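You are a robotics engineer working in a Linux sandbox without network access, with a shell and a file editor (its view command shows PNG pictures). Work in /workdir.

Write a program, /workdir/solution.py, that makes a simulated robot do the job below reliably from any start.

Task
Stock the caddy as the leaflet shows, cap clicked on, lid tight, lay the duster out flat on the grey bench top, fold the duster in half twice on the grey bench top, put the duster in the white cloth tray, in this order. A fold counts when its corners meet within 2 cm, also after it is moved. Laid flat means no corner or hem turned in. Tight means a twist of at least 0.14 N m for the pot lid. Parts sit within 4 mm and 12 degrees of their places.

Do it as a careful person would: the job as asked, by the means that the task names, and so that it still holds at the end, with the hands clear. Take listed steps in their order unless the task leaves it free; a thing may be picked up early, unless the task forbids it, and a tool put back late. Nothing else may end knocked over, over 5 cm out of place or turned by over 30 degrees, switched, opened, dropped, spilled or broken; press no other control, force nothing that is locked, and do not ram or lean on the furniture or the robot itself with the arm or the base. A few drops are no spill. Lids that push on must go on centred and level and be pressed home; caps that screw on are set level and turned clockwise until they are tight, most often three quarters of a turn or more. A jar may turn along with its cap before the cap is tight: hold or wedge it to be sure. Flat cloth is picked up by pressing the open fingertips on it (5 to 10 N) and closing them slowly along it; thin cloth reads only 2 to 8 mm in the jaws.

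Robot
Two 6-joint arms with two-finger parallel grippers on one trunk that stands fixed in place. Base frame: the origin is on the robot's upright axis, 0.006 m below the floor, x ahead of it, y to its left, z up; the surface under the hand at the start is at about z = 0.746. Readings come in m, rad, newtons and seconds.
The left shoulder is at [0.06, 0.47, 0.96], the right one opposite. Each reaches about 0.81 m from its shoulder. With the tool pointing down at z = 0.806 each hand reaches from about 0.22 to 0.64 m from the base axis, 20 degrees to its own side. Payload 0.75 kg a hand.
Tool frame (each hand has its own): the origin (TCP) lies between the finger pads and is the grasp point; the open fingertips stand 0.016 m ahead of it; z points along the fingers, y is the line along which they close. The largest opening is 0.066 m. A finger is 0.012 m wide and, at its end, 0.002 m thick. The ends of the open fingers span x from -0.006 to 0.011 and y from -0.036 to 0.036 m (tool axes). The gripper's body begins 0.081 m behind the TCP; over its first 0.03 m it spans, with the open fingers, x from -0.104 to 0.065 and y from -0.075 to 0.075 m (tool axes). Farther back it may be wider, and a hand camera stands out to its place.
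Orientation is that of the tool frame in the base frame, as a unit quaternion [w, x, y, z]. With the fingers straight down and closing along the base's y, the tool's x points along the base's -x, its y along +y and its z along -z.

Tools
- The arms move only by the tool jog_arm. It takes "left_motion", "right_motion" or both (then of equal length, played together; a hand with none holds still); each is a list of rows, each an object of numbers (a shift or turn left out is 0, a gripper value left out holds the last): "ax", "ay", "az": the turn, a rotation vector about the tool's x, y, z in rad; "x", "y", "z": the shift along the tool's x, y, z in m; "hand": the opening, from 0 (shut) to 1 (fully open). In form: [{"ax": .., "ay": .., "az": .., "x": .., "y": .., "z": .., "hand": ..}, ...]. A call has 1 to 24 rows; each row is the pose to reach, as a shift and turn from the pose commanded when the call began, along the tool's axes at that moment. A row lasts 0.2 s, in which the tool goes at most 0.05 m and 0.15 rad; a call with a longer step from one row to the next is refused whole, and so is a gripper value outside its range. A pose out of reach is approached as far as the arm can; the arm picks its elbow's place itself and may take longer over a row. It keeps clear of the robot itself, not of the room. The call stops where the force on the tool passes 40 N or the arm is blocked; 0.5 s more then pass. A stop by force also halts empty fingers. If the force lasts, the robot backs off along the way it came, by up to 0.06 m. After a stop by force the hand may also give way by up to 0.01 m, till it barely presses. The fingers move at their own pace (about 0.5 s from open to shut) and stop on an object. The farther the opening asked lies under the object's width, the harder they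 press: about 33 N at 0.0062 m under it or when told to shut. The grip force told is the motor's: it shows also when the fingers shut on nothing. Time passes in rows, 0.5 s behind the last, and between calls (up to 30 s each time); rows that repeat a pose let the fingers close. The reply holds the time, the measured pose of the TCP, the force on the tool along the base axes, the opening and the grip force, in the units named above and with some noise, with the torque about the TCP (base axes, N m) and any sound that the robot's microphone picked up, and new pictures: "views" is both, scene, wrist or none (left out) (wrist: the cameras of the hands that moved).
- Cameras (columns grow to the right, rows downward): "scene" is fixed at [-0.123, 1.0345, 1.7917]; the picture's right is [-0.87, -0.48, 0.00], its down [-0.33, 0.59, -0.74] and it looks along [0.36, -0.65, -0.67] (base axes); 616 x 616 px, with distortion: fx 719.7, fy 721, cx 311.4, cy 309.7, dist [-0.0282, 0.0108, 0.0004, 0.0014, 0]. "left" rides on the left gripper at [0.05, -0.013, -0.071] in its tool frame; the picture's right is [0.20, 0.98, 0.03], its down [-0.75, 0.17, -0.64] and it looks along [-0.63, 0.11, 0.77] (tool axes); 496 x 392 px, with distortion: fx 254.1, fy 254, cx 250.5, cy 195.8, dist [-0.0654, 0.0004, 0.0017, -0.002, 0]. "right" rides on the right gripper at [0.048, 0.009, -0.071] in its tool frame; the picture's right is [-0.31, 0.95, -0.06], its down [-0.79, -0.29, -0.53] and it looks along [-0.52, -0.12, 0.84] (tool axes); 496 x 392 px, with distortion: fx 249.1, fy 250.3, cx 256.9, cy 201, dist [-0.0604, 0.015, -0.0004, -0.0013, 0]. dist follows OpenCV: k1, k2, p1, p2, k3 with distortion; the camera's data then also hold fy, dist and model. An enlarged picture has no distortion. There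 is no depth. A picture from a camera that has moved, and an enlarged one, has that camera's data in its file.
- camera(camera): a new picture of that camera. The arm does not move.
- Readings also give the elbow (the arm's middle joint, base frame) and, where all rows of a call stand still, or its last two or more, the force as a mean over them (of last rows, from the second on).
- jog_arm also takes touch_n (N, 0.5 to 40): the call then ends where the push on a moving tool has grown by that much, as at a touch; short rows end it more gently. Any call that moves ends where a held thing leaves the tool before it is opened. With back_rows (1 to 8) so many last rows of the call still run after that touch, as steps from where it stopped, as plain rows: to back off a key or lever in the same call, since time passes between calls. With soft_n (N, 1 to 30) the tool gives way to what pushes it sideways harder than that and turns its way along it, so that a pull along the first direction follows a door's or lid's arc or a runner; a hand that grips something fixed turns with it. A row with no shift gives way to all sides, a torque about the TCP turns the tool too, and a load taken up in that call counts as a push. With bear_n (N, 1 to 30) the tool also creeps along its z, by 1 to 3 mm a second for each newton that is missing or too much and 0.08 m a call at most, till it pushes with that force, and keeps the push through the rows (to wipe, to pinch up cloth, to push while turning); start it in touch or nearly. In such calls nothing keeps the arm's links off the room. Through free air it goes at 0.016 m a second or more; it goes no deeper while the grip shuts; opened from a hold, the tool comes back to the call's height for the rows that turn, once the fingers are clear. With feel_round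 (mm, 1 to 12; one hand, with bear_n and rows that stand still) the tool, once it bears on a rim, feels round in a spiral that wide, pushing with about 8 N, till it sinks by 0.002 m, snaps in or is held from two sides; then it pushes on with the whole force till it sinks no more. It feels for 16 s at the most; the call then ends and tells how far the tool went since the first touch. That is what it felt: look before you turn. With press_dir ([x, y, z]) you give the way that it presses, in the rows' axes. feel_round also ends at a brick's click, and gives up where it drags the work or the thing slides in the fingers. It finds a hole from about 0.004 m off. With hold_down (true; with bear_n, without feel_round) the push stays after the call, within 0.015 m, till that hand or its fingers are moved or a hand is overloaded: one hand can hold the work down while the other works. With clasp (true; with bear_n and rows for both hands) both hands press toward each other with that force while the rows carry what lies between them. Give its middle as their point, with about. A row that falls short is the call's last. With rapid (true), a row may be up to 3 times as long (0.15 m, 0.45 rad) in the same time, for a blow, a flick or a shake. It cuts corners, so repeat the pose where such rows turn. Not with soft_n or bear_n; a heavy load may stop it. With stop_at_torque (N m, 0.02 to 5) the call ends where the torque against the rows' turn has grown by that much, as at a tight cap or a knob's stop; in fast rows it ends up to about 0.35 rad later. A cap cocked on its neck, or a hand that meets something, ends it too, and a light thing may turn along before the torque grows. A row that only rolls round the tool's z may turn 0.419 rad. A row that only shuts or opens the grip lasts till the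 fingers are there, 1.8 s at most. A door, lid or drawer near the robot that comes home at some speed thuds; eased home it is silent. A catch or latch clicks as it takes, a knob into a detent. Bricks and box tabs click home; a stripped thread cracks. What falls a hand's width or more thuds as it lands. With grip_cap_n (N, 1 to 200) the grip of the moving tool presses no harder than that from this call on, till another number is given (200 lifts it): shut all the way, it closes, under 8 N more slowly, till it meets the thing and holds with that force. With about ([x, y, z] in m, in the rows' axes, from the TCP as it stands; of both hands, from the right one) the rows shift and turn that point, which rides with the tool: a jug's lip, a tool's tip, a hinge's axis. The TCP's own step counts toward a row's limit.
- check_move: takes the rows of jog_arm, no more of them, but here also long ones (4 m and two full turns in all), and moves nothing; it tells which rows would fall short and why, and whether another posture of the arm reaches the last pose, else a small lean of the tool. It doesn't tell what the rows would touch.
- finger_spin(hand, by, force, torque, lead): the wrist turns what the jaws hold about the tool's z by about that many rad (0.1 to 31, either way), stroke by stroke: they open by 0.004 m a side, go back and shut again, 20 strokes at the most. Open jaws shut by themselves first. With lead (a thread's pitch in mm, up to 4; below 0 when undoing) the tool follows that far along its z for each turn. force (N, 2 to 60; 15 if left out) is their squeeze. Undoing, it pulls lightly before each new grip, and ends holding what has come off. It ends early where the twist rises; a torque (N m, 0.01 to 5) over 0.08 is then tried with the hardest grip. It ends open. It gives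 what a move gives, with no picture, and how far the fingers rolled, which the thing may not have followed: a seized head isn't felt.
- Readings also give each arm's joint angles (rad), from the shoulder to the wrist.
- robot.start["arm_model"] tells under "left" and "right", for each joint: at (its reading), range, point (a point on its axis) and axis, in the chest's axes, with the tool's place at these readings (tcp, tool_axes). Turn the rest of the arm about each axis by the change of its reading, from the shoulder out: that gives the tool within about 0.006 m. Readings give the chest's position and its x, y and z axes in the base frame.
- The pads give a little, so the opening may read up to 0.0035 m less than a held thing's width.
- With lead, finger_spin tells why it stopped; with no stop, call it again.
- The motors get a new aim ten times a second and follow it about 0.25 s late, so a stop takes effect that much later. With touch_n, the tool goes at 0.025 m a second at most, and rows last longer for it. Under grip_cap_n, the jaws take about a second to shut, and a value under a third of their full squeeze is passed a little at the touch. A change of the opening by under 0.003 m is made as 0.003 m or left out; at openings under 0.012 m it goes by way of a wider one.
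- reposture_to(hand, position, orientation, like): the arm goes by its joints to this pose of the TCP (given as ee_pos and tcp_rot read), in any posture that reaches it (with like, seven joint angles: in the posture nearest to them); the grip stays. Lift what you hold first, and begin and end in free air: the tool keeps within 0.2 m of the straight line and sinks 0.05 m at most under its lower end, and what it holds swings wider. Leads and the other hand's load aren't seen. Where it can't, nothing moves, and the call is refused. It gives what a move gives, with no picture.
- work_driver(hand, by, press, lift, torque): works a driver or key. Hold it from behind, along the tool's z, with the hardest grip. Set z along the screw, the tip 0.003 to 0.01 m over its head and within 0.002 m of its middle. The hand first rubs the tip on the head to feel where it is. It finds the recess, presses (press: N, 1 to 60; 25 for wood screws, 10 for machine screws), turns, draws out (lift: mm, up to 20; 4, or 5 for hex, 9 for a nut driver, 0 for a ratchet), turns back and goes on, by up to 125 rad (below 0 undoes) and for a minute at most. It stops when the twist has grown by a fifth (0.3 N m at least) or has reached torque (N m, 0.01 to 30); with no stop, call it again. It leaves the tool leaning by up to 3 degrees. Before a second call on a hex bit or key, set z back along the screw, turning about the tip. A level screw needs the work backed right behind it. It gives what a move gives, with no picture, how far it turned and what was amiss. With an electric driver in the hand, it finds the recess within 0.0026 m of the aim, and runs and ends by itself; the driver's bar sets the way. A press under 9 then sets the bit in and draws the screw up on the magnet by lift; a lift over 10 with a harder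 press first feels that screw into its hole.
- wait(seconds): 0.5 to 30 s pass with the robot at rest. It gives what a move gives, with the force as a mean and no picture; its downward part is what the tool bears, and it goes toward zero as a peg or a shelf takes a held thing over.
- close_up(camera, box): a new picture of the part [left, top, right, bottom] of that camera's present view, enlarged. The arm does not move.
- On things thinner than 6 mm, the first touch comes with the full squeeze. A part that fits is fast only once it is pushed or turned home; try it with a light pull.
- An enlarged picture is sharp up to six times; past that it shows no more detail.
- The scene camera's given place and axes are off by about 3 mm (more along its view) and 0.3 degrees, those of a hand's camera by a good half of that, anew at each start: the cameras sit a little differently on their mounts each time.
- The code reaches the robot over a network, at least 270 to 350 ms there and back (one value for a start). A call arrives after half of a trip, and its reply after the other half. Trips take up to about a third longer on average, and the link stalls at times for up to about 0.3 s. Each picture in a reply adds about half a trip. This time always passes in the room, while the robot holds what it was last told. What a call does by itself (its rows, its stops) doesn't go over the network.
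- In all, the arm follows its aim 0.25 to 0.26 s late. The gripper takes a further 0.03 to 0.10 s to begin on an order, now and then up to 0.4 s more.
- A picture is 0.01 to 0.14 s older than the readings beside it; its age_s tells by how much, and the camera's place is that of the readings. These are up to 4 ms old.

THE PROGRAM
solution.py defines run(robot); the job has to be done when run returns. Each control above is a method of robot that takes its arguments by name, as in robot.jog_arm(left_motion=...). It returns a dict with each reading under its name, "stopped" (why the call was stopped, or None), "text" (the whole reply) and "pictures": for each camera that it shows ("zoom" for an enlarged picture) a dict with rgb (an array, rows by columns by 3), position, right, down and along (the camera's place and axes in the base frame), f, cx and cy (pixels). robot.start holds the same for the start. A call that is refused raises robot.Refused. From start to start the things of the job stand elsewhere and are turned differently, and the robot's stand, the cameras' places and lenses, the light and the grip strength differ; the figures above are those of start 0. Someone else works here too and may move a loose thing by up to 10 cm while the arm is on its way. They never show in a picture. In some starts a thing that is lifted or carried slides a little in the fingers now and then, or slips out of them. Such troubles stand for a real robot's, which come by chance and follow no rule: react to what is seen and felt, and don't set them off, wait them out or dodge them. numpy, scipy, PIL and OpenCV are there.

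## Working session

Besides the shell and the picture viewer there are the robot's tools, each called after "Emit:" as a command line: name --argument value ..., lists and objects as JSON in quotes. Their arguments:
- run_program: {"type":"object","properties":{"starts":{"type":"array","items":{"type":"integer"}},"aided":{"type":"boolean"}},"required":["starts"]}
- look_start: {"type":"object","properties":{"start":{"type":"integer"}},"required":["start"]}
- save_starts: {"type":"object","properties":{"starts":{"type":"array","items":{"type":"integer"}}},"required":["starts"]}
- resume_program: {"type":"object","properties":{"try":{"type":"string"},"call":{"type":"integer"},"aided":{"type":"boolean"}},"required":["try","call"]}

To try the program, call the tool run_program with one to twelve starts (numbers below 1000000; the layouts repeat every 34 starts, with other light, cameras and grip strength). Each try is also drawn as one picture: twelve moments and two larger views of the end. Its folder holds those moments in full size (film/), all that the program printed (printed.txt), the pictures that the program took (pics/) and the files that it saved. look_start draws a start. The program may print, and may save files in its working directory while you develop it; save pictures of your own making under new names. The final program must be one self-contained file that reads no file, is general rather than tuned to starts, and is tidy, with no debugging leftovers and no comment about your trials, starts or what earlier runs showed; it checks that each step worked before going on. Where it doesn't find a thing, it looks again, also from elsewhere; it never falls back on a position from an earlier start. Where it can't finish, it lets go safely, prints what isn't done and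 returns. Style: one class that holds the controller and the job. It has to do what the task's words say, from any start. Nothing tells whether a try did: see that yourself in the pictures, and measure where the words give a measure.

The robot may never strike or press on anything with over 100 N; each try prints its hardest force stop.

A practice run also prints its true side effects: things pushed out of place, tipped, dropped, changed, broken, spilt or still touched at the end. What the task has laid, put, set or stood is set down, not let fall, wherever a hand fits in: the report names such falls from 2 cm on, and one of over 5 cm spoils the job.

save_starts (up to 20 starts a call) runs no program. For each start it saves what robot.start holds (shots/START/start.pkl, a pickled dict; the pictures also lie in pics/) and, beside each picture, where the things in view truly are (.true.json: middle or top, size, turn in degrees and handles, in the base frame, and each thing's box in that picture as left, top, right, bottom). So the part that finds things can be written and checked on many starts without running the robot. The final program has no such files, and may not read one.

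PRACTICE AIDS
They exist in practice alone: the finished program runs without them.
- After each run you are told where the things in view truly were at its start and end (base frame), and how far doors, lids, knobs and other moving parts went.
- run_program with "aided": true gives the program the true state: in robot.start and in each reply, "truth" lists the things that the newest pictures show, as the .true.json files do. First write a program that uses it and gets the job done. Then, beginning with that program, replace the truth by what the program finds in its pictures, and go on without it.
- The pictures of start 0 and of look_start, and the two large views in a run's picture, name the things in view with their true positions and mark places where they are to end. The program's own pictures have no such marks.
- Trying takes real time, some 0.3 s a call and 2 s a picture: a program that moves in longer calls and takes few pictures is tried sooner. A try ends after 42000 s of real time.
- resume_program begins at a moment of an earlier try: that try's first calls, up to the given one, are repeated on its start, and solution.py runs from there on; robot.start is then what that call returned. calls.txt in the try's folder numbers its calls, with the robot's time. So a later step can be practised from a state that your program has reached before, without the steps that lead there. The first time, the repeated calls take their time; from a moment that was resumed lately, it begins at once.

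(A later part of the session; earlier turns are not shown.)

View /workdir/tmp/o.png

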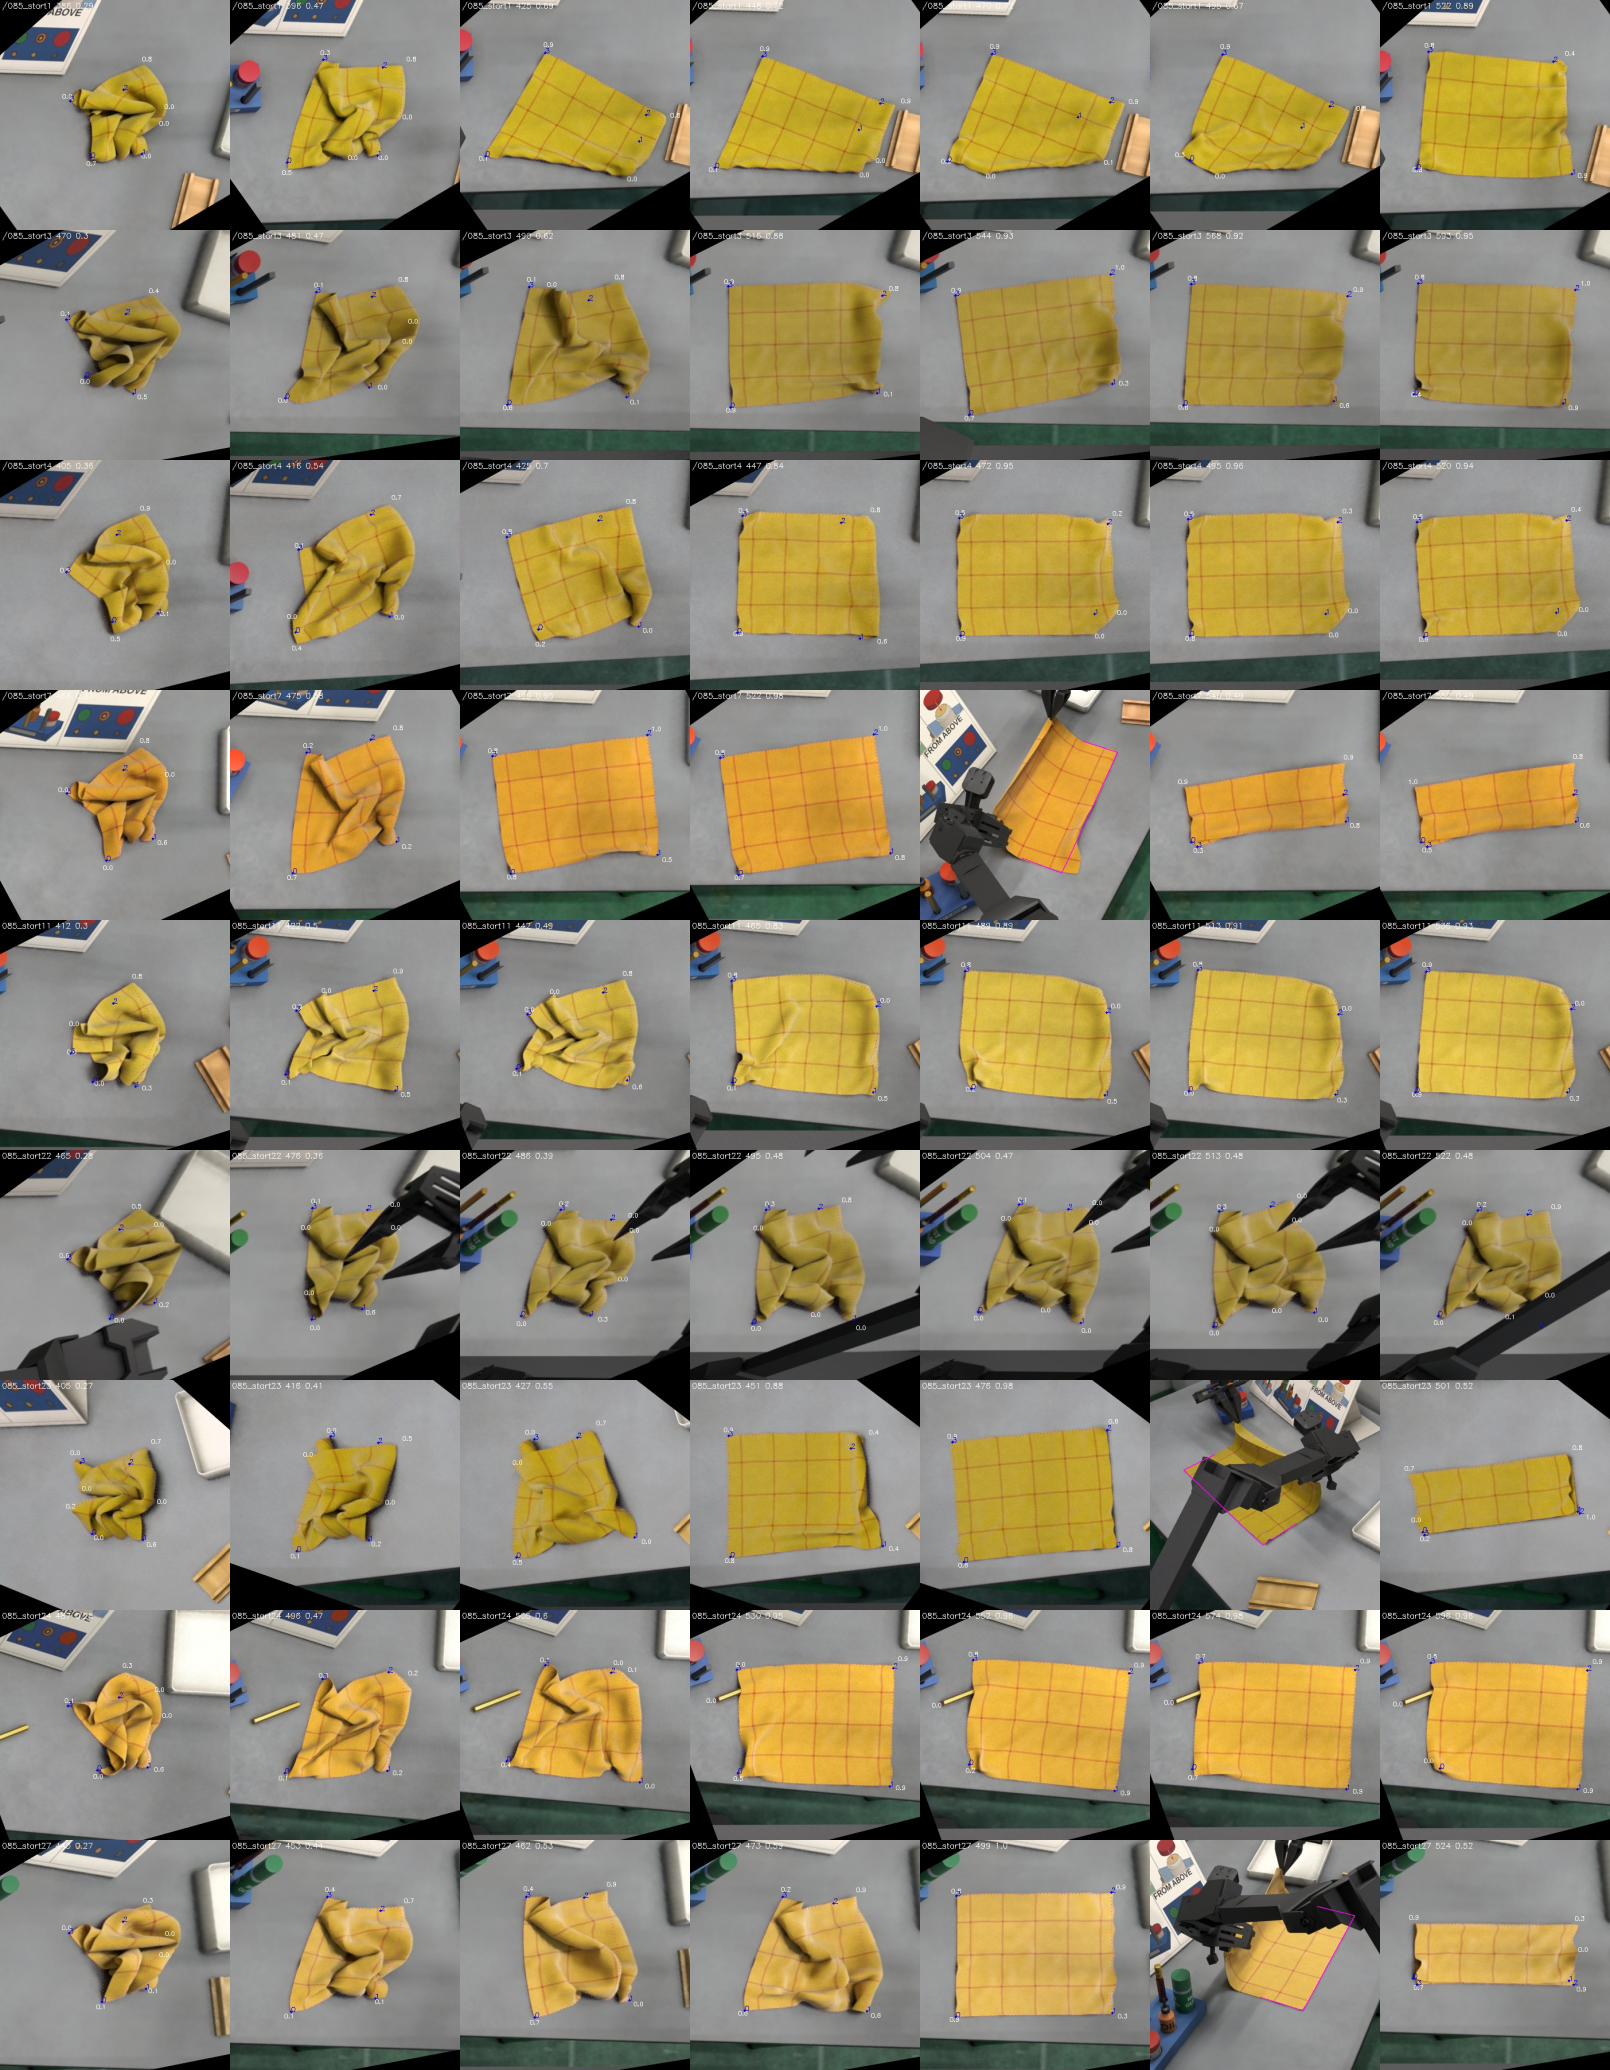

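```bash
cd /workdir && wc -l src/* && cat src/10_head.py && cat src/70_cloth.py
```

```text
   289 src/10_head.py
   455 src/20_vision.py
   188 src/30_control.py
    86 src/35_plan.py
   234 src/40_look.py
   187 src/50_find.py
   529 src/60_stock.py
   600 src/70_cloth.py
    78 src/90_job.py
  2646 total
"""Stock the mould care caddy, then spread, fold and put away the duster.

All lengths are in metres and all poses are 4 x 4 matrices.  The work frame is
the base frame as the scene camera sees it; both arms are calibrated into it by
looking at the caddy, whose shape is known.
"""
import functools
import itertools

import cv2
import numpy as np
from scipy import ndimage
from scipy.optimize import least_squares

EX, EY, UP = np.eye(3)
HANDS = ("left", "right")
OTHER = {"left": "right", "right": "left"}

# The arms.  The left one counts its three rolling joints the other way round.
SENSE = {"left": -1.0, "right": 1.0}
SHOULDER = {"left": np.array([0.06, 0.47, 0.96]), "right": np.array([0.06, -0.47, 0.96])}
UPPER_ARM, FOREARM, HAND_LENGTH, ELBOW_SET = 0.30586, 0.3, 0.19975, 0.19595
JOINTS = [0, 1, 3, 4, 5, 6]
JOINT_LOW = np.array([-2.2, -1.2, 0.5, -2.85, 0.22, -2.85])
JOINT_HIGH = np.array([2.2, 1.14, 2.72, 2.85, 2.0, 2.85])
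JOINT_SPARE = np.array([0.5, 0.075, 0.15, 0.18, 0.15, 0.18])
FRICTION_LAG = np.array([0.0025, 0.012, 0.0075, 0.005, 0.004, 0.0035])
GRAVITY_LAG = np.array([0.0, 0.01, 0.008, 0.0, 0.003, 0.0])
STIFFNESS = np.array([150.0, 265.0, 227.0, 78.0, 37.0, 10.0])
PLATFORM_EDGE, PLATFORM_TOP = 0.172, 0.885
OPENING = 0.066
TIP = 0.016
TIPS = np.array([0.003, 0.0, TIP])
PADS = np.array([0.003, 0.0, 0.01])

# The things.  Each has its origin in the middle of its foot and z along its axis.
BENCH_HEIGHT = 0.74
BENCH_SIZE = (1.18, 0.68)
TRAY_SIZE, TRAY_FLOOR = (0.24, 0.19, 0.025), 0.004
DUSTER_SIZE = np.array([0.272, 0.354, 0.0])
HEM_INSET = 0.03
SIDE_DEPTH = {"left": 0.022, "right": 0.016}
# The duster's rim with no, one and two folds: its least and most length and width, and its deepest dent.
FOLDED = [((0.343, 0.261), (0.374, 0.292), 0.013), ((0.34, 0.124), (0.368, 0.146), 0.018), ((0.164, 0.126), (0.188, 0.152), 0.018)]
REST_SIZE = (0.08, 0.13, 0.012)
REST_PLATE, REST_RAIL, RAIL_AT = (0.08, 0.13, 0.004), (0.008, 0.13, 0.012), 0.028
LEAFLET_WIDTH = 0.42
LEAFLET_RISE = np.array([0.0, 0.146, 0.267])
CADDY_SIZE = (0.19, 0.096, 0.03)
BOXES = {"caddy": CADDY_SIZE, "tray": TRAY_SIZE, "rest": REST_SIZE, "duster": (0.19, 0.19, 0.055)}
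HOLES = {"pot": (0.058, 0.018, 0.023), "oil": (-0.005, 0.018, 0.01485),
         "can": (-0.064, 0.018, 0.01835), "stone": (0.058, -0.031, 0.00935),
         "rod": (-0.005, -0.031, 0.00785), "brush": (-0.064, -0.031, 0.00835)}
RADIUS = {"can": 0.0175, "oil": 0.014, "pot": 0.022, "cap": 0.0175, "lid": 0.0235,
          "brush": 0.007, "rod": 0.006, "stone": 0.006}
HEIGHT = {"can": 0.101, "oil": 0.1, "pot": 0.052, "cap": 0.027, "lid": 0.0125,
          "brush": 0.112, "rod": 0.11, "stone": 0.1}
GRIP_AT = {"can": 0.064, "oil": 0.046, "pot": 0.037, "cap": 0.014, "lid": 0.009,
           "brush": 0.072, "rod": 0.086, "stone": 0.078}
TOW_AT = {"can": 0.054, "lid": 0.006}
LOW_GRIP_AT = {"brush": 0.038, "rod": 0.048, "stone": 0.042}
# The parts in the leaflet's order: their hole, and the heights of their foot when it
# is home, when it meets the rim and when it is clear of what it goes into or onto.
SEATS = {"can": ("can", 0.007, 0.03, 0.03), "oil": ("oil", 0.007, 0.03, 0.03),
         "pot": ("pot", 0.007, 0.03, 0.03), "cap": ("can", 0.087, 0.094, 0.108),
         "lid": ("pot", 0.0535, 0.059, 0.059), "brush": ("brush", 0.007, 0.03, 0.03),
         "rod": ("rod", 0.007, 0.03, 0.03), "stone": ("stone", 0.007, 0.03, 0.03)}
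STANDING = ("leaflet", "duster", "tray", "rest", "lid", "cap", "can", "oil", "pot")
LEANS = (0.0, 0.2, -0.2, 0.35, -0.4, 0.5, 0.65, 0.8, 0.95)
# Coloured bands: radius, from, to, colour, whether the lower and the upper face have it too.
BANDS = {"can": [(0.0176, 0.025, 0.074, "green", False, False), (0.005, 0.101, 0.101, "any", False, True)],
         "oil": [(0.014, 0.001, 0.058, "orange", True, True)],
         "pot": [(0.017, 0.052, 0.052, "yellow", False, True)],
         "cap": [(0.0175, 0.0, 0.0265, "green", True, True)],
         "lid": [(0.0235, 0.0, 0.012, "red", True, True)]}
# The bars: number of sides, length of the sided part, its colour.
BARS = {"brush": (8, 0.08, "red"), "rod": (6, 0.11, "brass"), "stone": (4, 0.1, "slate")}
NOZZLE = [(0.0078, 0.069, 0.078, "black", True, True), (0.0017, 0.088, 0.1, "black", False, True)]
POT_WALL = [(0.0216, 0.001, 0.036, "any", True, False)]
BRISTLES = [(0.0062, 0.086, 0.112, "brass", False, True)]
# Colours after white balance: hue and its tolerance in degrees, least saturation.
HUES = {"blue": (216, 26, 0.28), "green": (136, 32, 0.2), "red": (1, 22, 0.33),
        "orange": (28, 19, 0.38), "yellow": (42, 21, 0.3), "wood": (34, 24, 0.2), "brass": (42, 21, 0.56),
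        "cloth": (38, 30, 0.3)}
LOOK_ALIKES = (("can", "cap"), ("oil", "pot", "rest", "rod"), ("pot", "duster"), ("lid", "brush"))


# ---------------------------------------------------------------- geometry

def unit(v):
    v = np.asarray(v, float)
    return v / (np.linalg.norm(v, axis=-1, keepdims=True) + 1e-12)


def length(v):
    return np.linalg.norm(v, axis=-1)


def flat(v):
    return np.asarray(v) * [1.0, 1.0, 0.0]


def bearing(v):
    return np.arctan2(v[1], v[0])


def heading(angle):
    return np.stack([np.cos(angle), np.sin(angle), np.zeros_like(angle, float)], -1)


def wrap(angle):
    return (angle + np.pi) % (2 * np.pi) - np.pi


def ramp(value, start, end):
    return np.clip((value - start) / (end - start), 0.0, 1.0)


def turn(vector):
    return cv2.Rodrigues(np.array(vector, float))[0]


def turn_vector(rotation):
    axis = (rotation - rotation.T)[[2, 0, 1], [1, 2, 0]] / 2
    cosine = (np.trace(rotation) - 1) / 2
    if cosine < -0.9:
        return cv2.Rodrigues(np.array(rotation))[0].ravel()
    return unit(axis) * np.arctan2(length(axis), cosine) if length(axis) > 1e-4 else axis


def about_z(angle):
    c, s = np.cos(angle), np.sin(angle)
    return np.array([[c, -s, 0.0], [s, c, 0.0], [0.0, 0.0, 1.0]])


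def about_y(angle):
    c, s = np.cos(angle), np.sin(angle)
    return np.array([[c, 0.0, s], [0.0, 1.0, 0.0], [-s, 0.0, c]])


def swing(start, end):
    """The shortest rotation that takes one direction to another."""
    axis = np.cross(unit(start), unit(end))
    return turn(unit(axis) * np.arctan2(length(axis), unit(start) @ unit(end)))


def pose(rotation, place):
    result = np.eye(4)
    result[:3, :3], result[:3, 3] = rotation, place
    return result


def inverse(frame):
    return pose(frame[:3, :3].T, -frame[:3, 3] @ frame[:3, :3])


def carry(frame, points):
    return np.asarray(points) @ frame[:3, :3].T + frame[:3, 3]


def shifted(frame, by):
    return pose(frame[:3, :3], frame[:3, 3] + by)


def hinge(rotation, pivot):
    return pose(rotation, pivot - rotation @ pivot)


def nudge(six):
    return pose(turn(six[:3]), six[3:6])


def six_of(frame):
    return np.r_[turn_vector(frame[:3, :3]), frame[:3, 3]]


def between(start, end, part):
    return start @ nudge(part * six_of(inverse(start) @ end))


def pointing_down(yaw, lean=0.0, toward=None):
    """A tool orientation: the camera faces along yaw, the fingers lean toward a bearing."""
    side = np.cross(heading(yaw if toward is None else toward), UP)
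    return turn(lean * side) @ about_z(yaw) @ np.diag([-1.0, 1.0, -1.0])


def box_corners(size):
    """The corners of a box that stands on the origin, the upper four first, clockwise."""
    signs = [(1, 1), (1, -1), (-1, -1), (-1, 1)]
    return np.array([[x / 2, y / 2, z] for z in (1, 0) for x, y in signs]) * size


def segment_gap(points, start, end):
    along = end - start
    part = np.clip(((points - start) * along).sum(-1) / ((along ** 2).sum(-1) + 1e-12), 0, 1)
    return length(points - start - part[..., None] * along)


def arm_frames(hand, q):
    """The elbow's place and the tool's pose at these joint angles."""
    sense = SENSE[hand]
    waist = about_z(sense * q[0])
    forearm = waist @ about_y(q[1] + q[2])
    tool = forearm @ about_z(sense * q[3]) @ about_y(q[4]) @ about_z(sense * q[5])
    elbow = SHOULDER[hand] + UPPER_ARM * waist @ about_y(q[1] + ELBOW_SET)[:, 2]
    return elbow, pose(tool, elbow + FOREARM * forearm[:, 2] + HAND_LENGTH * tool[:, 2])


def forward(hand, q):
    return arm_frames(hand, q)[1]


def backward(hand, tool):
    """Joint angles for a tool pose, elbow up; out of reach the arm comes out straight."""
    sense = SENSE[hand]
    wrist = tool[:3, 3] - HAND_LENGTH * tool[:3, 2] - SHOULDER[hand]
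    cosine = (wrist @ wrist - UPPER_ARM ** 2 - FOREARM ** 2) / (2 * UPPER_ARM * FOREARM)
    bend = np.arccos(min(max(cosine, -1.0), 1.0))
    rise = (np.arctan2(np.hypot(wrist[0], wrist[1]), wrist[2])
            - np.arctan2(FOREARM * np.sin(bend), UPPER_ARM + FOREARM * np.cos(bend)))
    rest = (about_z(bearing(wrist)) @ about_y(rise + bend)).T @ tool[:3, :3]
    return np.array([sense * bearing(wrist), rise - ELBOW_SET, bend + ELBOW_SET,
                     sense * bearing(rest[:, 2]), np.arccos(min(max(rest[2, 2], -1.0), 1.0)),
                     sense * np.arctan2(rest[2, 1], -rest[2, 0])])


def joint_rates(hand, q, point=(0.0, 0.0, 0.0)):
    """How the tool turns, and a point that rides with it moves, with each joint."""
    here = forward(hand, q)
    moved = [forward(hand, q + 1e-5 * step) for step in np.eye(6)]
    return np.array([np.r_[turn_vector(tool[:3, :3] @ here[:3, :3].T), carry(tool, point) - carry(here, point)]
                     for tool in moved]).T / 1e-5


def joint_room(q):
    """How far a posture stays inside the range that the arm works well in."""
    return min((q - JOINT_LOW).min(), (JOINT_HIGH - q).min())


@functools.lru_cache(maxsize=None)
def hand_points(width):
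    """Points on the hand's surface, in tool axes, at this opening."""
    sections = np.array([(-0.06, -0.026, 0.027, 0.007, 0.028), (-0.04, -0.026, 0.027, 0.007, 0.026),
                         (-0.02, -0.017, 0.016, 0.004, 0.019), (-0.003, -0.009, 0.012, 0.0, 0.01),
                         (0.007, -0.005, 0.01, 0.0, 0.005), (TIP, 0.0, 0.007, 0.0, 0.002)])
    half = []
    for z in np.arange(TIP, -0.06, -0.0065):
        back, front, inner, outer = (np.interp(z, sections[:, 0], column) for column in sections.T[1:])
        half += [(x, width / 2 + outer, z) for x in np.linspace(back, front, int((front - back) / 0.008) + 2)]
        half += [(x, width / 2 + y, z) for x in (back, front) for y in (inner, (inner + outer) / 2)]
    half += itertools.product((-0.022, 0.0, 0.022), (0.0, 0.025, 0.05, 0.076), (-0.073, -0.098))
    half += itertools.product((0.045, 0.064), (0.0, 0.027), (-0.072, -0.09))
    half += [(x, y, z) for y in (0.0, 0.025) for x, z in
             [(-0.04, -0.086), (-0.07, -0.112), (-0.09, -0.103), (-0.106, -0.096), (-0.116, -0.118),
              (-0.075, -0.137), (-0.035, -0.17), (0.03, -0.17)]]
    return np.vstack([half, np.array(half) * [1, -1, 1]])


def grip_of(along, lean, ahead=0.0):
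    """The pose in the tool's frame of a thing that is held so far from its foot, at this lean."""
    rotation = about_y(lean) @ np.diag([-1.0, 1.0, -1.0])
    return pose(rotation, PADS + ahead * UP - along * rotation[:, 2])


def body_points(name):
    """Points on the surface of a round thing."""
    ring = RADIUS[name] * heading(np.arange(8) * np.pi / 4)
    return np.vstack([ring + part * HEIGHT[name] * UP for part in (0.0, 0.25, 0.5, 0.75, 1.0)])


def distance_to(name, frame, points):
    """How far points are from a thing; below zero inside it."""
    x, y, z = carry(inverse(frame), points).T
    if name in RADIUS:
        radius = RADIUS[name] + 0.001 * (name in BARS)
        if name == "oil":
            radius = np.interp(z, (0.06, 0.072, 0.081, 0.084), (radius, 0.009, 0.009, 0.005))
        gaps = [np.hypot(x, y) - radius, z - HEIGHT[name], -z]
    elif name == "leaflet":
        slope = unit(LEAFLET_RISE)
        gaps = [np.abs(x) - LEAFLET_WIDTH / 2, z * slope[1] - y * slope[2] - 0.005, z - LEAFLET_RISE[2]]
    else:
        size = BOXES[name]
        gaps = [np.abs(x) - size[0] / 2, np.abs(y) - size[1] / 2, z - size[2]]
        if name == "rest":
            gaps[2] = np.clip(np.abs(np.abs(x) - RAIL_AT) - REST_RAIL[0] / 2, gaps[2], z - REST_PLATE[2])
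        elif name == "tray":
            gaps[2] = np.clip(-np.maximum(*gaps[:2]) - 0.004, gaps[2], z - 0.004)
    return np.linalg.norm(np.maximum(gaps, 0), axis=0) + np.minimum(np.max(gaps, 0), 0)

    # ------------------------------------------------------------ room for the duster

    def towing(self, name, shift):
        """How to tow the caddy by the can or the pot's lid: (tool pose, opening) or None."""
        hand, here, skip = self.stocker, self.place["caddy"], (name, SEATS[name][0])
        holds = [self.best_hold(hand, (name, grip_of(TOW_AT[name], lean)), skip) for lean in LEANS]
        self.move_caddy(shifted(here, shift))
        options = [(ease + later - 0.5 * np.arccos(-tool[2, 2]), tool, width) for ease, tool, width in filter(None, holds)
                   for later in [self.ease(hand, shifted(tool, shift), width, skip)] if later is not None
                   and np.abs(self.posture(hand, tool) - self.posture(hand, shifted(tool, shift))).max() < 1.3]
        self.move_caddy(here)
        return max(options, key=lambda option: option[0])[1:] if options else None

    def tow_caddy(self, name, shift, tool, width):
        hand, before = self.stocker, self.seat(name)[:3, 3]
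        self.travel(hand, self.posture(hand, shifted(tool, 0.085 * UP)), width)
        self.track_caddy(self.look(hand, self.caddy_corners()))
        tool = shifted(tool, self.seat(name)[:3, 3] - before)
        self.approach(hand, tool, (0.01, 0.0))
        self.close_on(hand, name, self.seat(name))
        self.held[hand] = None
        self.lost["caddy"] = self.place["caddy"][:3, 3]
        self.slide(hand, shifted(tool, shift), 0.01, touching=True)
        self.note('towed', name, shift, (self.tool(hand) - shifted(tool, shift))[:3, 3] * 1000, self.force(hand))  #D
        self.move_caddy(shifted(self.place["caddy"], shift))
        self.slide(hand, self.tool(hand), touching=True)
        self.set_jaws(hand, width)
        self.slide(hand, shifted(self.tool(hand), 0.09 * UP))
        self.refind_caddy()
        del self.lost["caddy"]
        self.note('   now', self.place["caddy"][:3, 3], [(n, self.true(n)['centre'][2], self.true(n)['tilt'], self.true(n)['yaw']) for n in ('can', 'oil', 'cap', 'lid', 'pot', 'caddy') if self.true(n)])  #D

    def clear_site(self):
        """Choose where the duster is to lie flat, and draw the caddy aside if it is in the way."""
        ring = np.vstack([even_ring(box_corners(part * DUSTER_SIZE)[:4], 0.0447) for part in (1.0, 0.4)])
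        sites = np.array([pose(about_z(yaw), spot) for yaw in np.arange(-3, 4) * 0.1
                          for spot in level_grid(np.array([0.44, -0.02, self.level]), 0.15, 0.015).reshape(-1, 3)])
< truncated lines 339-669 >
... EY, SENSE[hand] * UP
            along = unit(inward - 0.25 * EX)
            rotation = (about_y(min(angle, 0.9 * np.pi)) @ turn(0.77 * np.cos(angle) * np.cross(UP, inward))
                        @ np.column_stack([np.cross(upward, along), upward, along]))
            holds[hand] = corner @ pose(rotation, (half - (half - 0.023) * np.cos(angle)) * EX
                                        + (SIDE_DEPTH[hand] - out) * inward + rise * UP)
        return holds

    def arch_stance(self, corner):
        """How the right hand stands over a strip's end, beside its left corner and leaning away from it."""
        wall = corner @ pose(np.eye(3), -0.007 * EY)
        return self.stance("right", carry(corner, [0.028, -0.027, 0]), corner[:3, 0], wall=wall)

    def folding_place(self):
        """Where on the site the once folded duster leaves both hands most room to turn its end over."""
        size, options = np.array([DUSTER_SIZE[1], DUSTER_SIZE[0] / 2, 0]), []
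        for x, y, yaw in itertools.product(np.arange(0.42, 0.52, 0.015), np.arange(-4, 5) * 0.025, np.arange(-2, 3) * 0.15):
            frame = pose(about_z(yaw), [x, y, self.level])
            corners = {hand: frame @ pose(np.eye(3), size * [-0.5, -0.5 * SENSE[hand], 0]) for hand in HANDS}
            postures = [(hand, self.posture(hand, tips @ pose(np.eye(3), -TIPS))) for angle in np.linspace(0, np.pi, 7)
                        for hand, tips in self.side_holds(corners, angle, *np.cos(angle) ** 8 * np.array([0.035, 0.005])).items()]
            rim = carry(frame, even_ring(box_corners(size)[:4], 0.034))
            room = min(self.bench_margin(rim).min(), *(distance_to(name, place, rim).min() for name, place in self.place.items()
                                                       if name != "duster"))
            spare = min(joint_room(q) for _, q in postures)
            if room > 0.006 and spare > -0.05:
                gap = min(self.clearance(hand, q, 0.03, ("duster", "bench")) for hand, q in postures)
                options.append((20 * min(gap, 0.03) + 5 * min(room, 0.025) + 2 * min(spare, 0.1)
                                - length(frame[:3, 3] - self.site[:3, 3]) - 0.2 * abs(yaw), gap, frame, corners["left"]))
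        for _, gap, frame, corner in sorted(options, key=lambda option: -option[0]):
            if gap > 0.004 and self.arch_stance(corner):
                self.note('folding place', gap, frame[:2, 3], bearing(frame[:, 0]))  #D
                return frame
        raise RuntimeError("there is no room for the second fold")

    def swivel(self, rim, frame, goal):
        """Slide and turn the folded duster on the bench with both hands, so that a frame on it comes to a goal."""
        moves, stances = [between(frame, goal, part) @ inverse(frame) for part in (0.5, 1.0)], {}
        for hand in HANDS:
            spot = carry(frame, -0.11 * SENSE[hand] * np.sign(frame[1, 0] + goal[1, 0]) * EX)
            options = [self.stance(hand, spot, heading(way), moves) for way in np.arange(4) * np.pi / 4]
            if not any(options):
                raise RuntimeError("the duster is out of reach")
            stances[hand] = max(filter(None, options), key=lambda option: option[0])[1]
        self.take_aim(stances, rim)
        self.place["duster"] = goal
        self.rub(stances, frame, goal, 0.03, 3.0)

    def take_sides(self, corners):
        """Take a strip's end from both sides: the open side through an arch that the other hand pushes up."""
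        def opened(hand, out, ahead, height=0.0):
            tips = self.side_holds({hand: corners[hand]}, 0.0, out, height)[hand]
            return {hand: shifted(tips, ahead * corners[hand][:3, 0] + widths[0] / 2 * upper[hand])}

        holds, widths = self.side_holds(corners, 0.0), np.r_[np.linspace(0.027, 0, 6), 0]
        upper = {hand: SENSE[hand] * tips[:3, 1] for hand, tips in holds.items()}
        stance = self.arch_stance(corners["left"])
        if not stance:
            raise RuntimeError("the duster's corners are out of reach")
        along, left = corners["left"][:3, :2].T
        arch = {"right": pose(turn(-0.04 * left) @ stance[1][:3, :3], stance[1][:3, 3] + 0.002 * UP)}
        self.hover_over(self.raised(arch, 0.05), OPENING, True)
        self.touch_down(self.raised(arch, 0.002), OPENING)
        self.stroke(arch, np.r_[OPENING, OPENING, np.linspace(OPENING, 0.037, 5), 0.037], 3.0)
        ahead = (self.tips("right") - holds["left"])[:3, 3] @ along
        self.sweep([opened("left", 0.038, ahead, 0.008)], 0.015, {"left": widths[0]}, False)
        self.sweep([opened("left", 0.03, ahead), opened("left", 0.012, ahead)], 0.006)
        self.peek('left', ahead)  #D
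        self.stroke(arch, np.linspace(0.037, OPENING, 4), 1.0)
        self.sweep([self.raised(arch, height, {"right": left}, -far) for height, far in ((0.03, 0.025), (0.06, 0.12))], touching=False)
        self.peek('left')  #D
        self.sweep([opened("left", 0.006, 0.035), opened("left", 0.0, 0.0)], 0.007)
        self.peek('left')  #D
        self.stroke({"left": holds["left"]}, widths, 0.0, upper)
        self.peek('left')  #D
        self.check_hold(["left"])
        self.hover_over(opened("right", 0.04, 0.05, 0.02), widths[0], True)
        for deeper in (0.0, 0.006, 0.012):
            self.sweep([opened("right", 0.03, 0.025, 0.005), opened("right", 0.02, 0.05), opened("right", -deeper, 0.0)],
                       0.008, {"right": widths[0]})
            self.stroke(self.side_holds({"right": corners["right"]}, 0.0, -deeper), widths, 0.0, upper)
            self.peek('right', deeper)  #D
            if self.holds_cloth("right"):
                break
        self.check_hold(HANDS)

    def fold_across(self, rim):
        """Turn the once folded duster to lie end on, its open side to the left, and then its near end over onto the far one."""
        frame, goal = self.frame_of(rim, self.place["duster"][:3, 0]), self.folding_place()
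        if np.abs(six_of(inverse(goal) @ frame) / [1, 1, 0.12, 0.02, 0.02, 1]).max() > 1:
            return self.swivel(rim, frame, goal)
        self.mark('turned')  #D
        box, local = rim_box(rim), carry(inverse(frame), rim)
        corners = {hand: pose(frame[:3, :3], box[(box @ frame[:3, :3] @ [1, SENSE[hand], 0]).argmin()]) for hand in HANDS}
        holds, angles = self.side_holds(corners, 0.0), np.linspace(0, np.pi, 13)
        corners = {hand: tips @ inverse(holds[hand]) @ corners[hand] for hand, tips in self.take_aim(holds, rim).items()}
        self.take_sides(corners)
        self.sweep([self.side_holds(corners, angle) for angle in angles[1:7]], 0.014)
        move = self.track(frame, local, local[:, 0] > 0.07) @ pose(np.eye(3), [-0.002, 0.001, 0]) @ inverse(frame)
        corners = {hand: move @ corner for hand, corner in corners.items()}
        self.place["duster"], self.folds = move @ frame @ pose(about_z(np.pi), DUSTER_SIZE[1] / 4 * EX), 2
        self.sweep([self.side_holds(corners, angle, 0.0, 0.014 * np.cos(angle) ** 4) for angle in angles[7:]], 0.014)
        for hand, height in (("right", 0.014), ("left", 0.004)):
            self.peek(hand)  #D
            stops = [self.side_holds({hand: corners[hand]}, np.pi, out, height + 0.8 * out) for out in (0.0, 0.03, 0.07)]
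            self.sweep(stops[:1], 0.008)
            self.stroke(stops[0], np.array([0.0, 0.014, 0.02, 0.02]), 0.0, {hand: -SENSE[hand] * stops[0][hand][:3, 1]})
            self.sweep(stops[1:], 0.012, touching=False)

    def fold_duster(self):
        """Lay the duster out flat and fold it twice; each look at it tells what is to be done next."""
        for _ in range(14):
            rim = self.see_duster()
            self.mark('seen')  #D
            if self.folds == 2 and self.lies_square(rim, 2):
                return
            if self.folds and self.lies_square(rim, 1):
                self.fold_across(rim)
            elif self.lies_square(rim, 0):
                self.fold_lengthwise(rim)
            else:
                if self.folds: raise KeyError('bad fold')  #D
                self.spread(rim)
        raise RuntimeError("the duster is not folded")

    # ------------------------------------------------------------ putting away

    def find_tray(self):
        """Take the tray's place and turn from above."""
        if "tray" not in self.place:
            self.locate("tray")
        guess = self.place["tray"]
        hand, outline = self.nearer_hand(guess[:3, 3]), outline_of("tray")
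        views = [self.look("scene", self.extent("tray", margin=0.1))]
        if self.hover(hand, guess[:3, 3], 0.42):
            views.append(self.look(hand))
        centres = level_grid(guess[:3, 3], 0.11, 0.008).reshape(-1, 3)
        guesses = [frame @ pose(about_z(yaw), 0) for view in views for yaw in (0, np.pi / 2)
                   for _, frame in likely_poses(view, outline, centres, np.arange(0, np.pi, 0.08), 0.006)[:1]]
        score, frame = max((polish(views, outline, guess, [0, 0, 0.05, 0.008, 0.008, 0], 0 * UP) for guess in guesses),
                           key=lambda entry: entry[0])
        self.note('tray', score, self.miss('tray', frame), np.degrees(bearing(frame[:, 0])))  #D
        for view in views: self.draw(view, outline, frame, 'tray')  #D
        self.place["tray"] = frame

    def shove(self, rim, hand, goal):
        """Slide and turn the folded duster with one hand, as far toward a pose as the arm allows."""
        frame = self.frame_of(rim, self.place["duster"][:3, 0])
        step = six_of(inverse(frame) @ goal)
        for part in (1.0, 0.6, 0.3, 0.0):
            goal = frame @ nudge(step * [0, 0, part, 1, 1, 0])
            moves = [between(frame, goal, part) @ inverse(frame) for part in (0.5, 1.0)]
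            options = [self.stance(hand, frame[:3, 3], heading(way), moves) for way in np.arange(8) * np.pi / 8]
            if any(options):
                stances = {hand: max(filter(None, options), key=lambda option: option[0])[1]}
                self.take_aim(stances, rim)
                self.place["duster"] = goal
                return self.rub(stances, frame, goal, 0.06, 3.0)
        raise RuntimeError("the duster is out of reach")

    def towpath(self, nose, via):
        """The poses of the folded duster's nose as it is towed by way of a place into the middle of the tray."""
        middle = self.place["tray"][:3, 3]
        way = unit(middle - via)
        for _ in range(3):
            stops = np.array([nose[:3, 3], carry(nose, 0.04 * EX), via, middle + 0.07 * way])
            gone = np.r_[0, np.cumsum(length(np.diff(stops, axis=0)))]
            spots = np.transpose([np.interp(np.linspace(0, gone[-1], 40), gone, column) for column in stops.T])
            poses = [nose]
            for spot in spots[1:]:
                way = unit(spot - carry(poses[-1], -0.09 * EX))
                poses.append(pose(about_z(bearing(way)), spot))
        return poses

    def tow_duster(self, rim, hand):
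        """Take the folded duster by its last crease and draw it over the rim into the tray."""
        tray, frame = self.place["tray"], self.frame_of(rim, self.place["duster"][:3, 0])
        nose = frame @ pose(np.eye(3), (DUSTER_SIZE[1] / 4 - 0.036) * EX)
        vias = tray[:3, 3] + np.vstack([far * heading(np.arange(48) * np.pi / 24) for far in (0.06, 0.1, 0.15, 0.2)])
        paths = [self.towpath(nose, via) for via in vias
                 if length(flat(via - SHOULDER[hand])) < 0.72 and unit(tray[:3, 3] - via) @ unit(via - nose[:3, 3]) > -0.2]
        heights = 0.008 + 0.04 * ramp(np.arange(40), -1, 4) * ramp(np.arange(40), 39, 34)
        for path in sorted(paths, key=lambda path: abs(path[-1][:3, 0] @ tray[:3, 1]) + 30 * length(path[20][:3, 3] - path[19][:3, 3])):
            moves = [shifted(stop, height * UP) @ inverse(nose) for stop, height in zip(path, heights)]
            stance = self.stance(hand, nose[:3, 3], nose[:3, 0], [shifted(move, 0.005 * UP) for move in moves[3::4]])
            if stance:
                break
        else:
            raise RuntimeError("the tray is out of reach")
        self.note('tow', path[-1][:3, 0] @ tray[:3, 1], [p[:2, 3] for p in path[::13]], 'lean', np.arccos(-stance[1][2, 2]))  #D
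        tips = shifted(self.take_aim({hand: stance[1]}, rim)[hand], 0.005 * UP)
        self.pinch({hand: pose(turn(0.1 * nose[:3, 1]) @ tips[:3, :3], tips[:3, 3])}, 0.056, 3.0, {hand: 0.5 * nose[:3, 0]})
        self.snap('gripped', frame[:3, 3], (0.3, 0.2, 0.04))  #D
        self.place["duster"] = pose(path[-1][:3, :3], tray[:3, 3])
        self.sweep([{hand: move @ tips} for move in moves], 0.016)
        self.play({hand: [self.aim[hand]] * 3}, {hand: 0.04})
        self.sweep([self.raised({hand: self.tips(hand)}, 0.08)], touching=False)

    def see_in_tray(self, hand):
        """The duster's rim as a hand's camera sees it from above, if its middle is in the tray."""
        middle = self.place["tray"][:3, 3] + TRAY_FLOOR * UP
        if not self.hover(hand, middle, 0.36):
            raise RuntimeError("the tray is out of reach")
        view, grid = self.look(hand), level_grid(middle + 0.008 * UP, 0.24, 0.0015)
        self.place["tray"] = polish([view], outline_of("tray"), self.place["tray"], [0, 0, 0.03, 0.004, 0.004, 0], 0 * UP)[1]
        rim = rim_of(self.cloth_share(view, grid), grid - 0.008 * UP)
        if rim is not None: self.cloth_note(view, rim)  #D
        return rim if rim is not None and length(rim.mean(0) - middle) < 0.08 else None

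    def put_away(self):
        """Turn the folded duster's last crease toward the tray, tow it in and slide it clear of the walls."""
        self.find_tray()
        hand, tray = self.nearer_hand(self.place["tray"][:3, 3]), self.place["tray"]
        start = carry(self.site, [-0.01, -0.06 * SENSE[hand], 0])
        entry = min(carry(tray, [0.12 * EX, -0.12 * EX]), key=lambda end: length(end - start))
        start = pose(about_z(bearing(entry - start)), start)
        for _ in range(8):
            rim = self.see_in_tray(hand) if length(self.place["duster"][:3, 3] - tray[:3, 3]) < 0.1 else None
            if rim is not None:
                tray = self.place["tray"]
                self.note('in tray', outside_box(*carry(inverse(tray), rim).T[:2], TRAY_SIZE).max())  #D
                if outside_box(*carry(inverse(tray), rim).T[:2], TRAY_SIZE).max() < -0.006:
                    return
                self.shove(rim, hand, tray @ pose(about_z(np.pi * (tray[:3, 0] @ self.place["duster"][:3, 0] < 0)), 0))
                continue
            rim = self.see_duster()
            miss = six_of(inverse(start) @ self.frame_of(rim, self.place["duster"][:3, 0]))
            if abs(miss[2]) < 0.3 and length(miss[3:]) < 0.04:
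                self.tow_duster(rim, hand)
            else:
                self.shove(rim, hand, start)
        raise RuntimeError("the duster is not in the tray")
```

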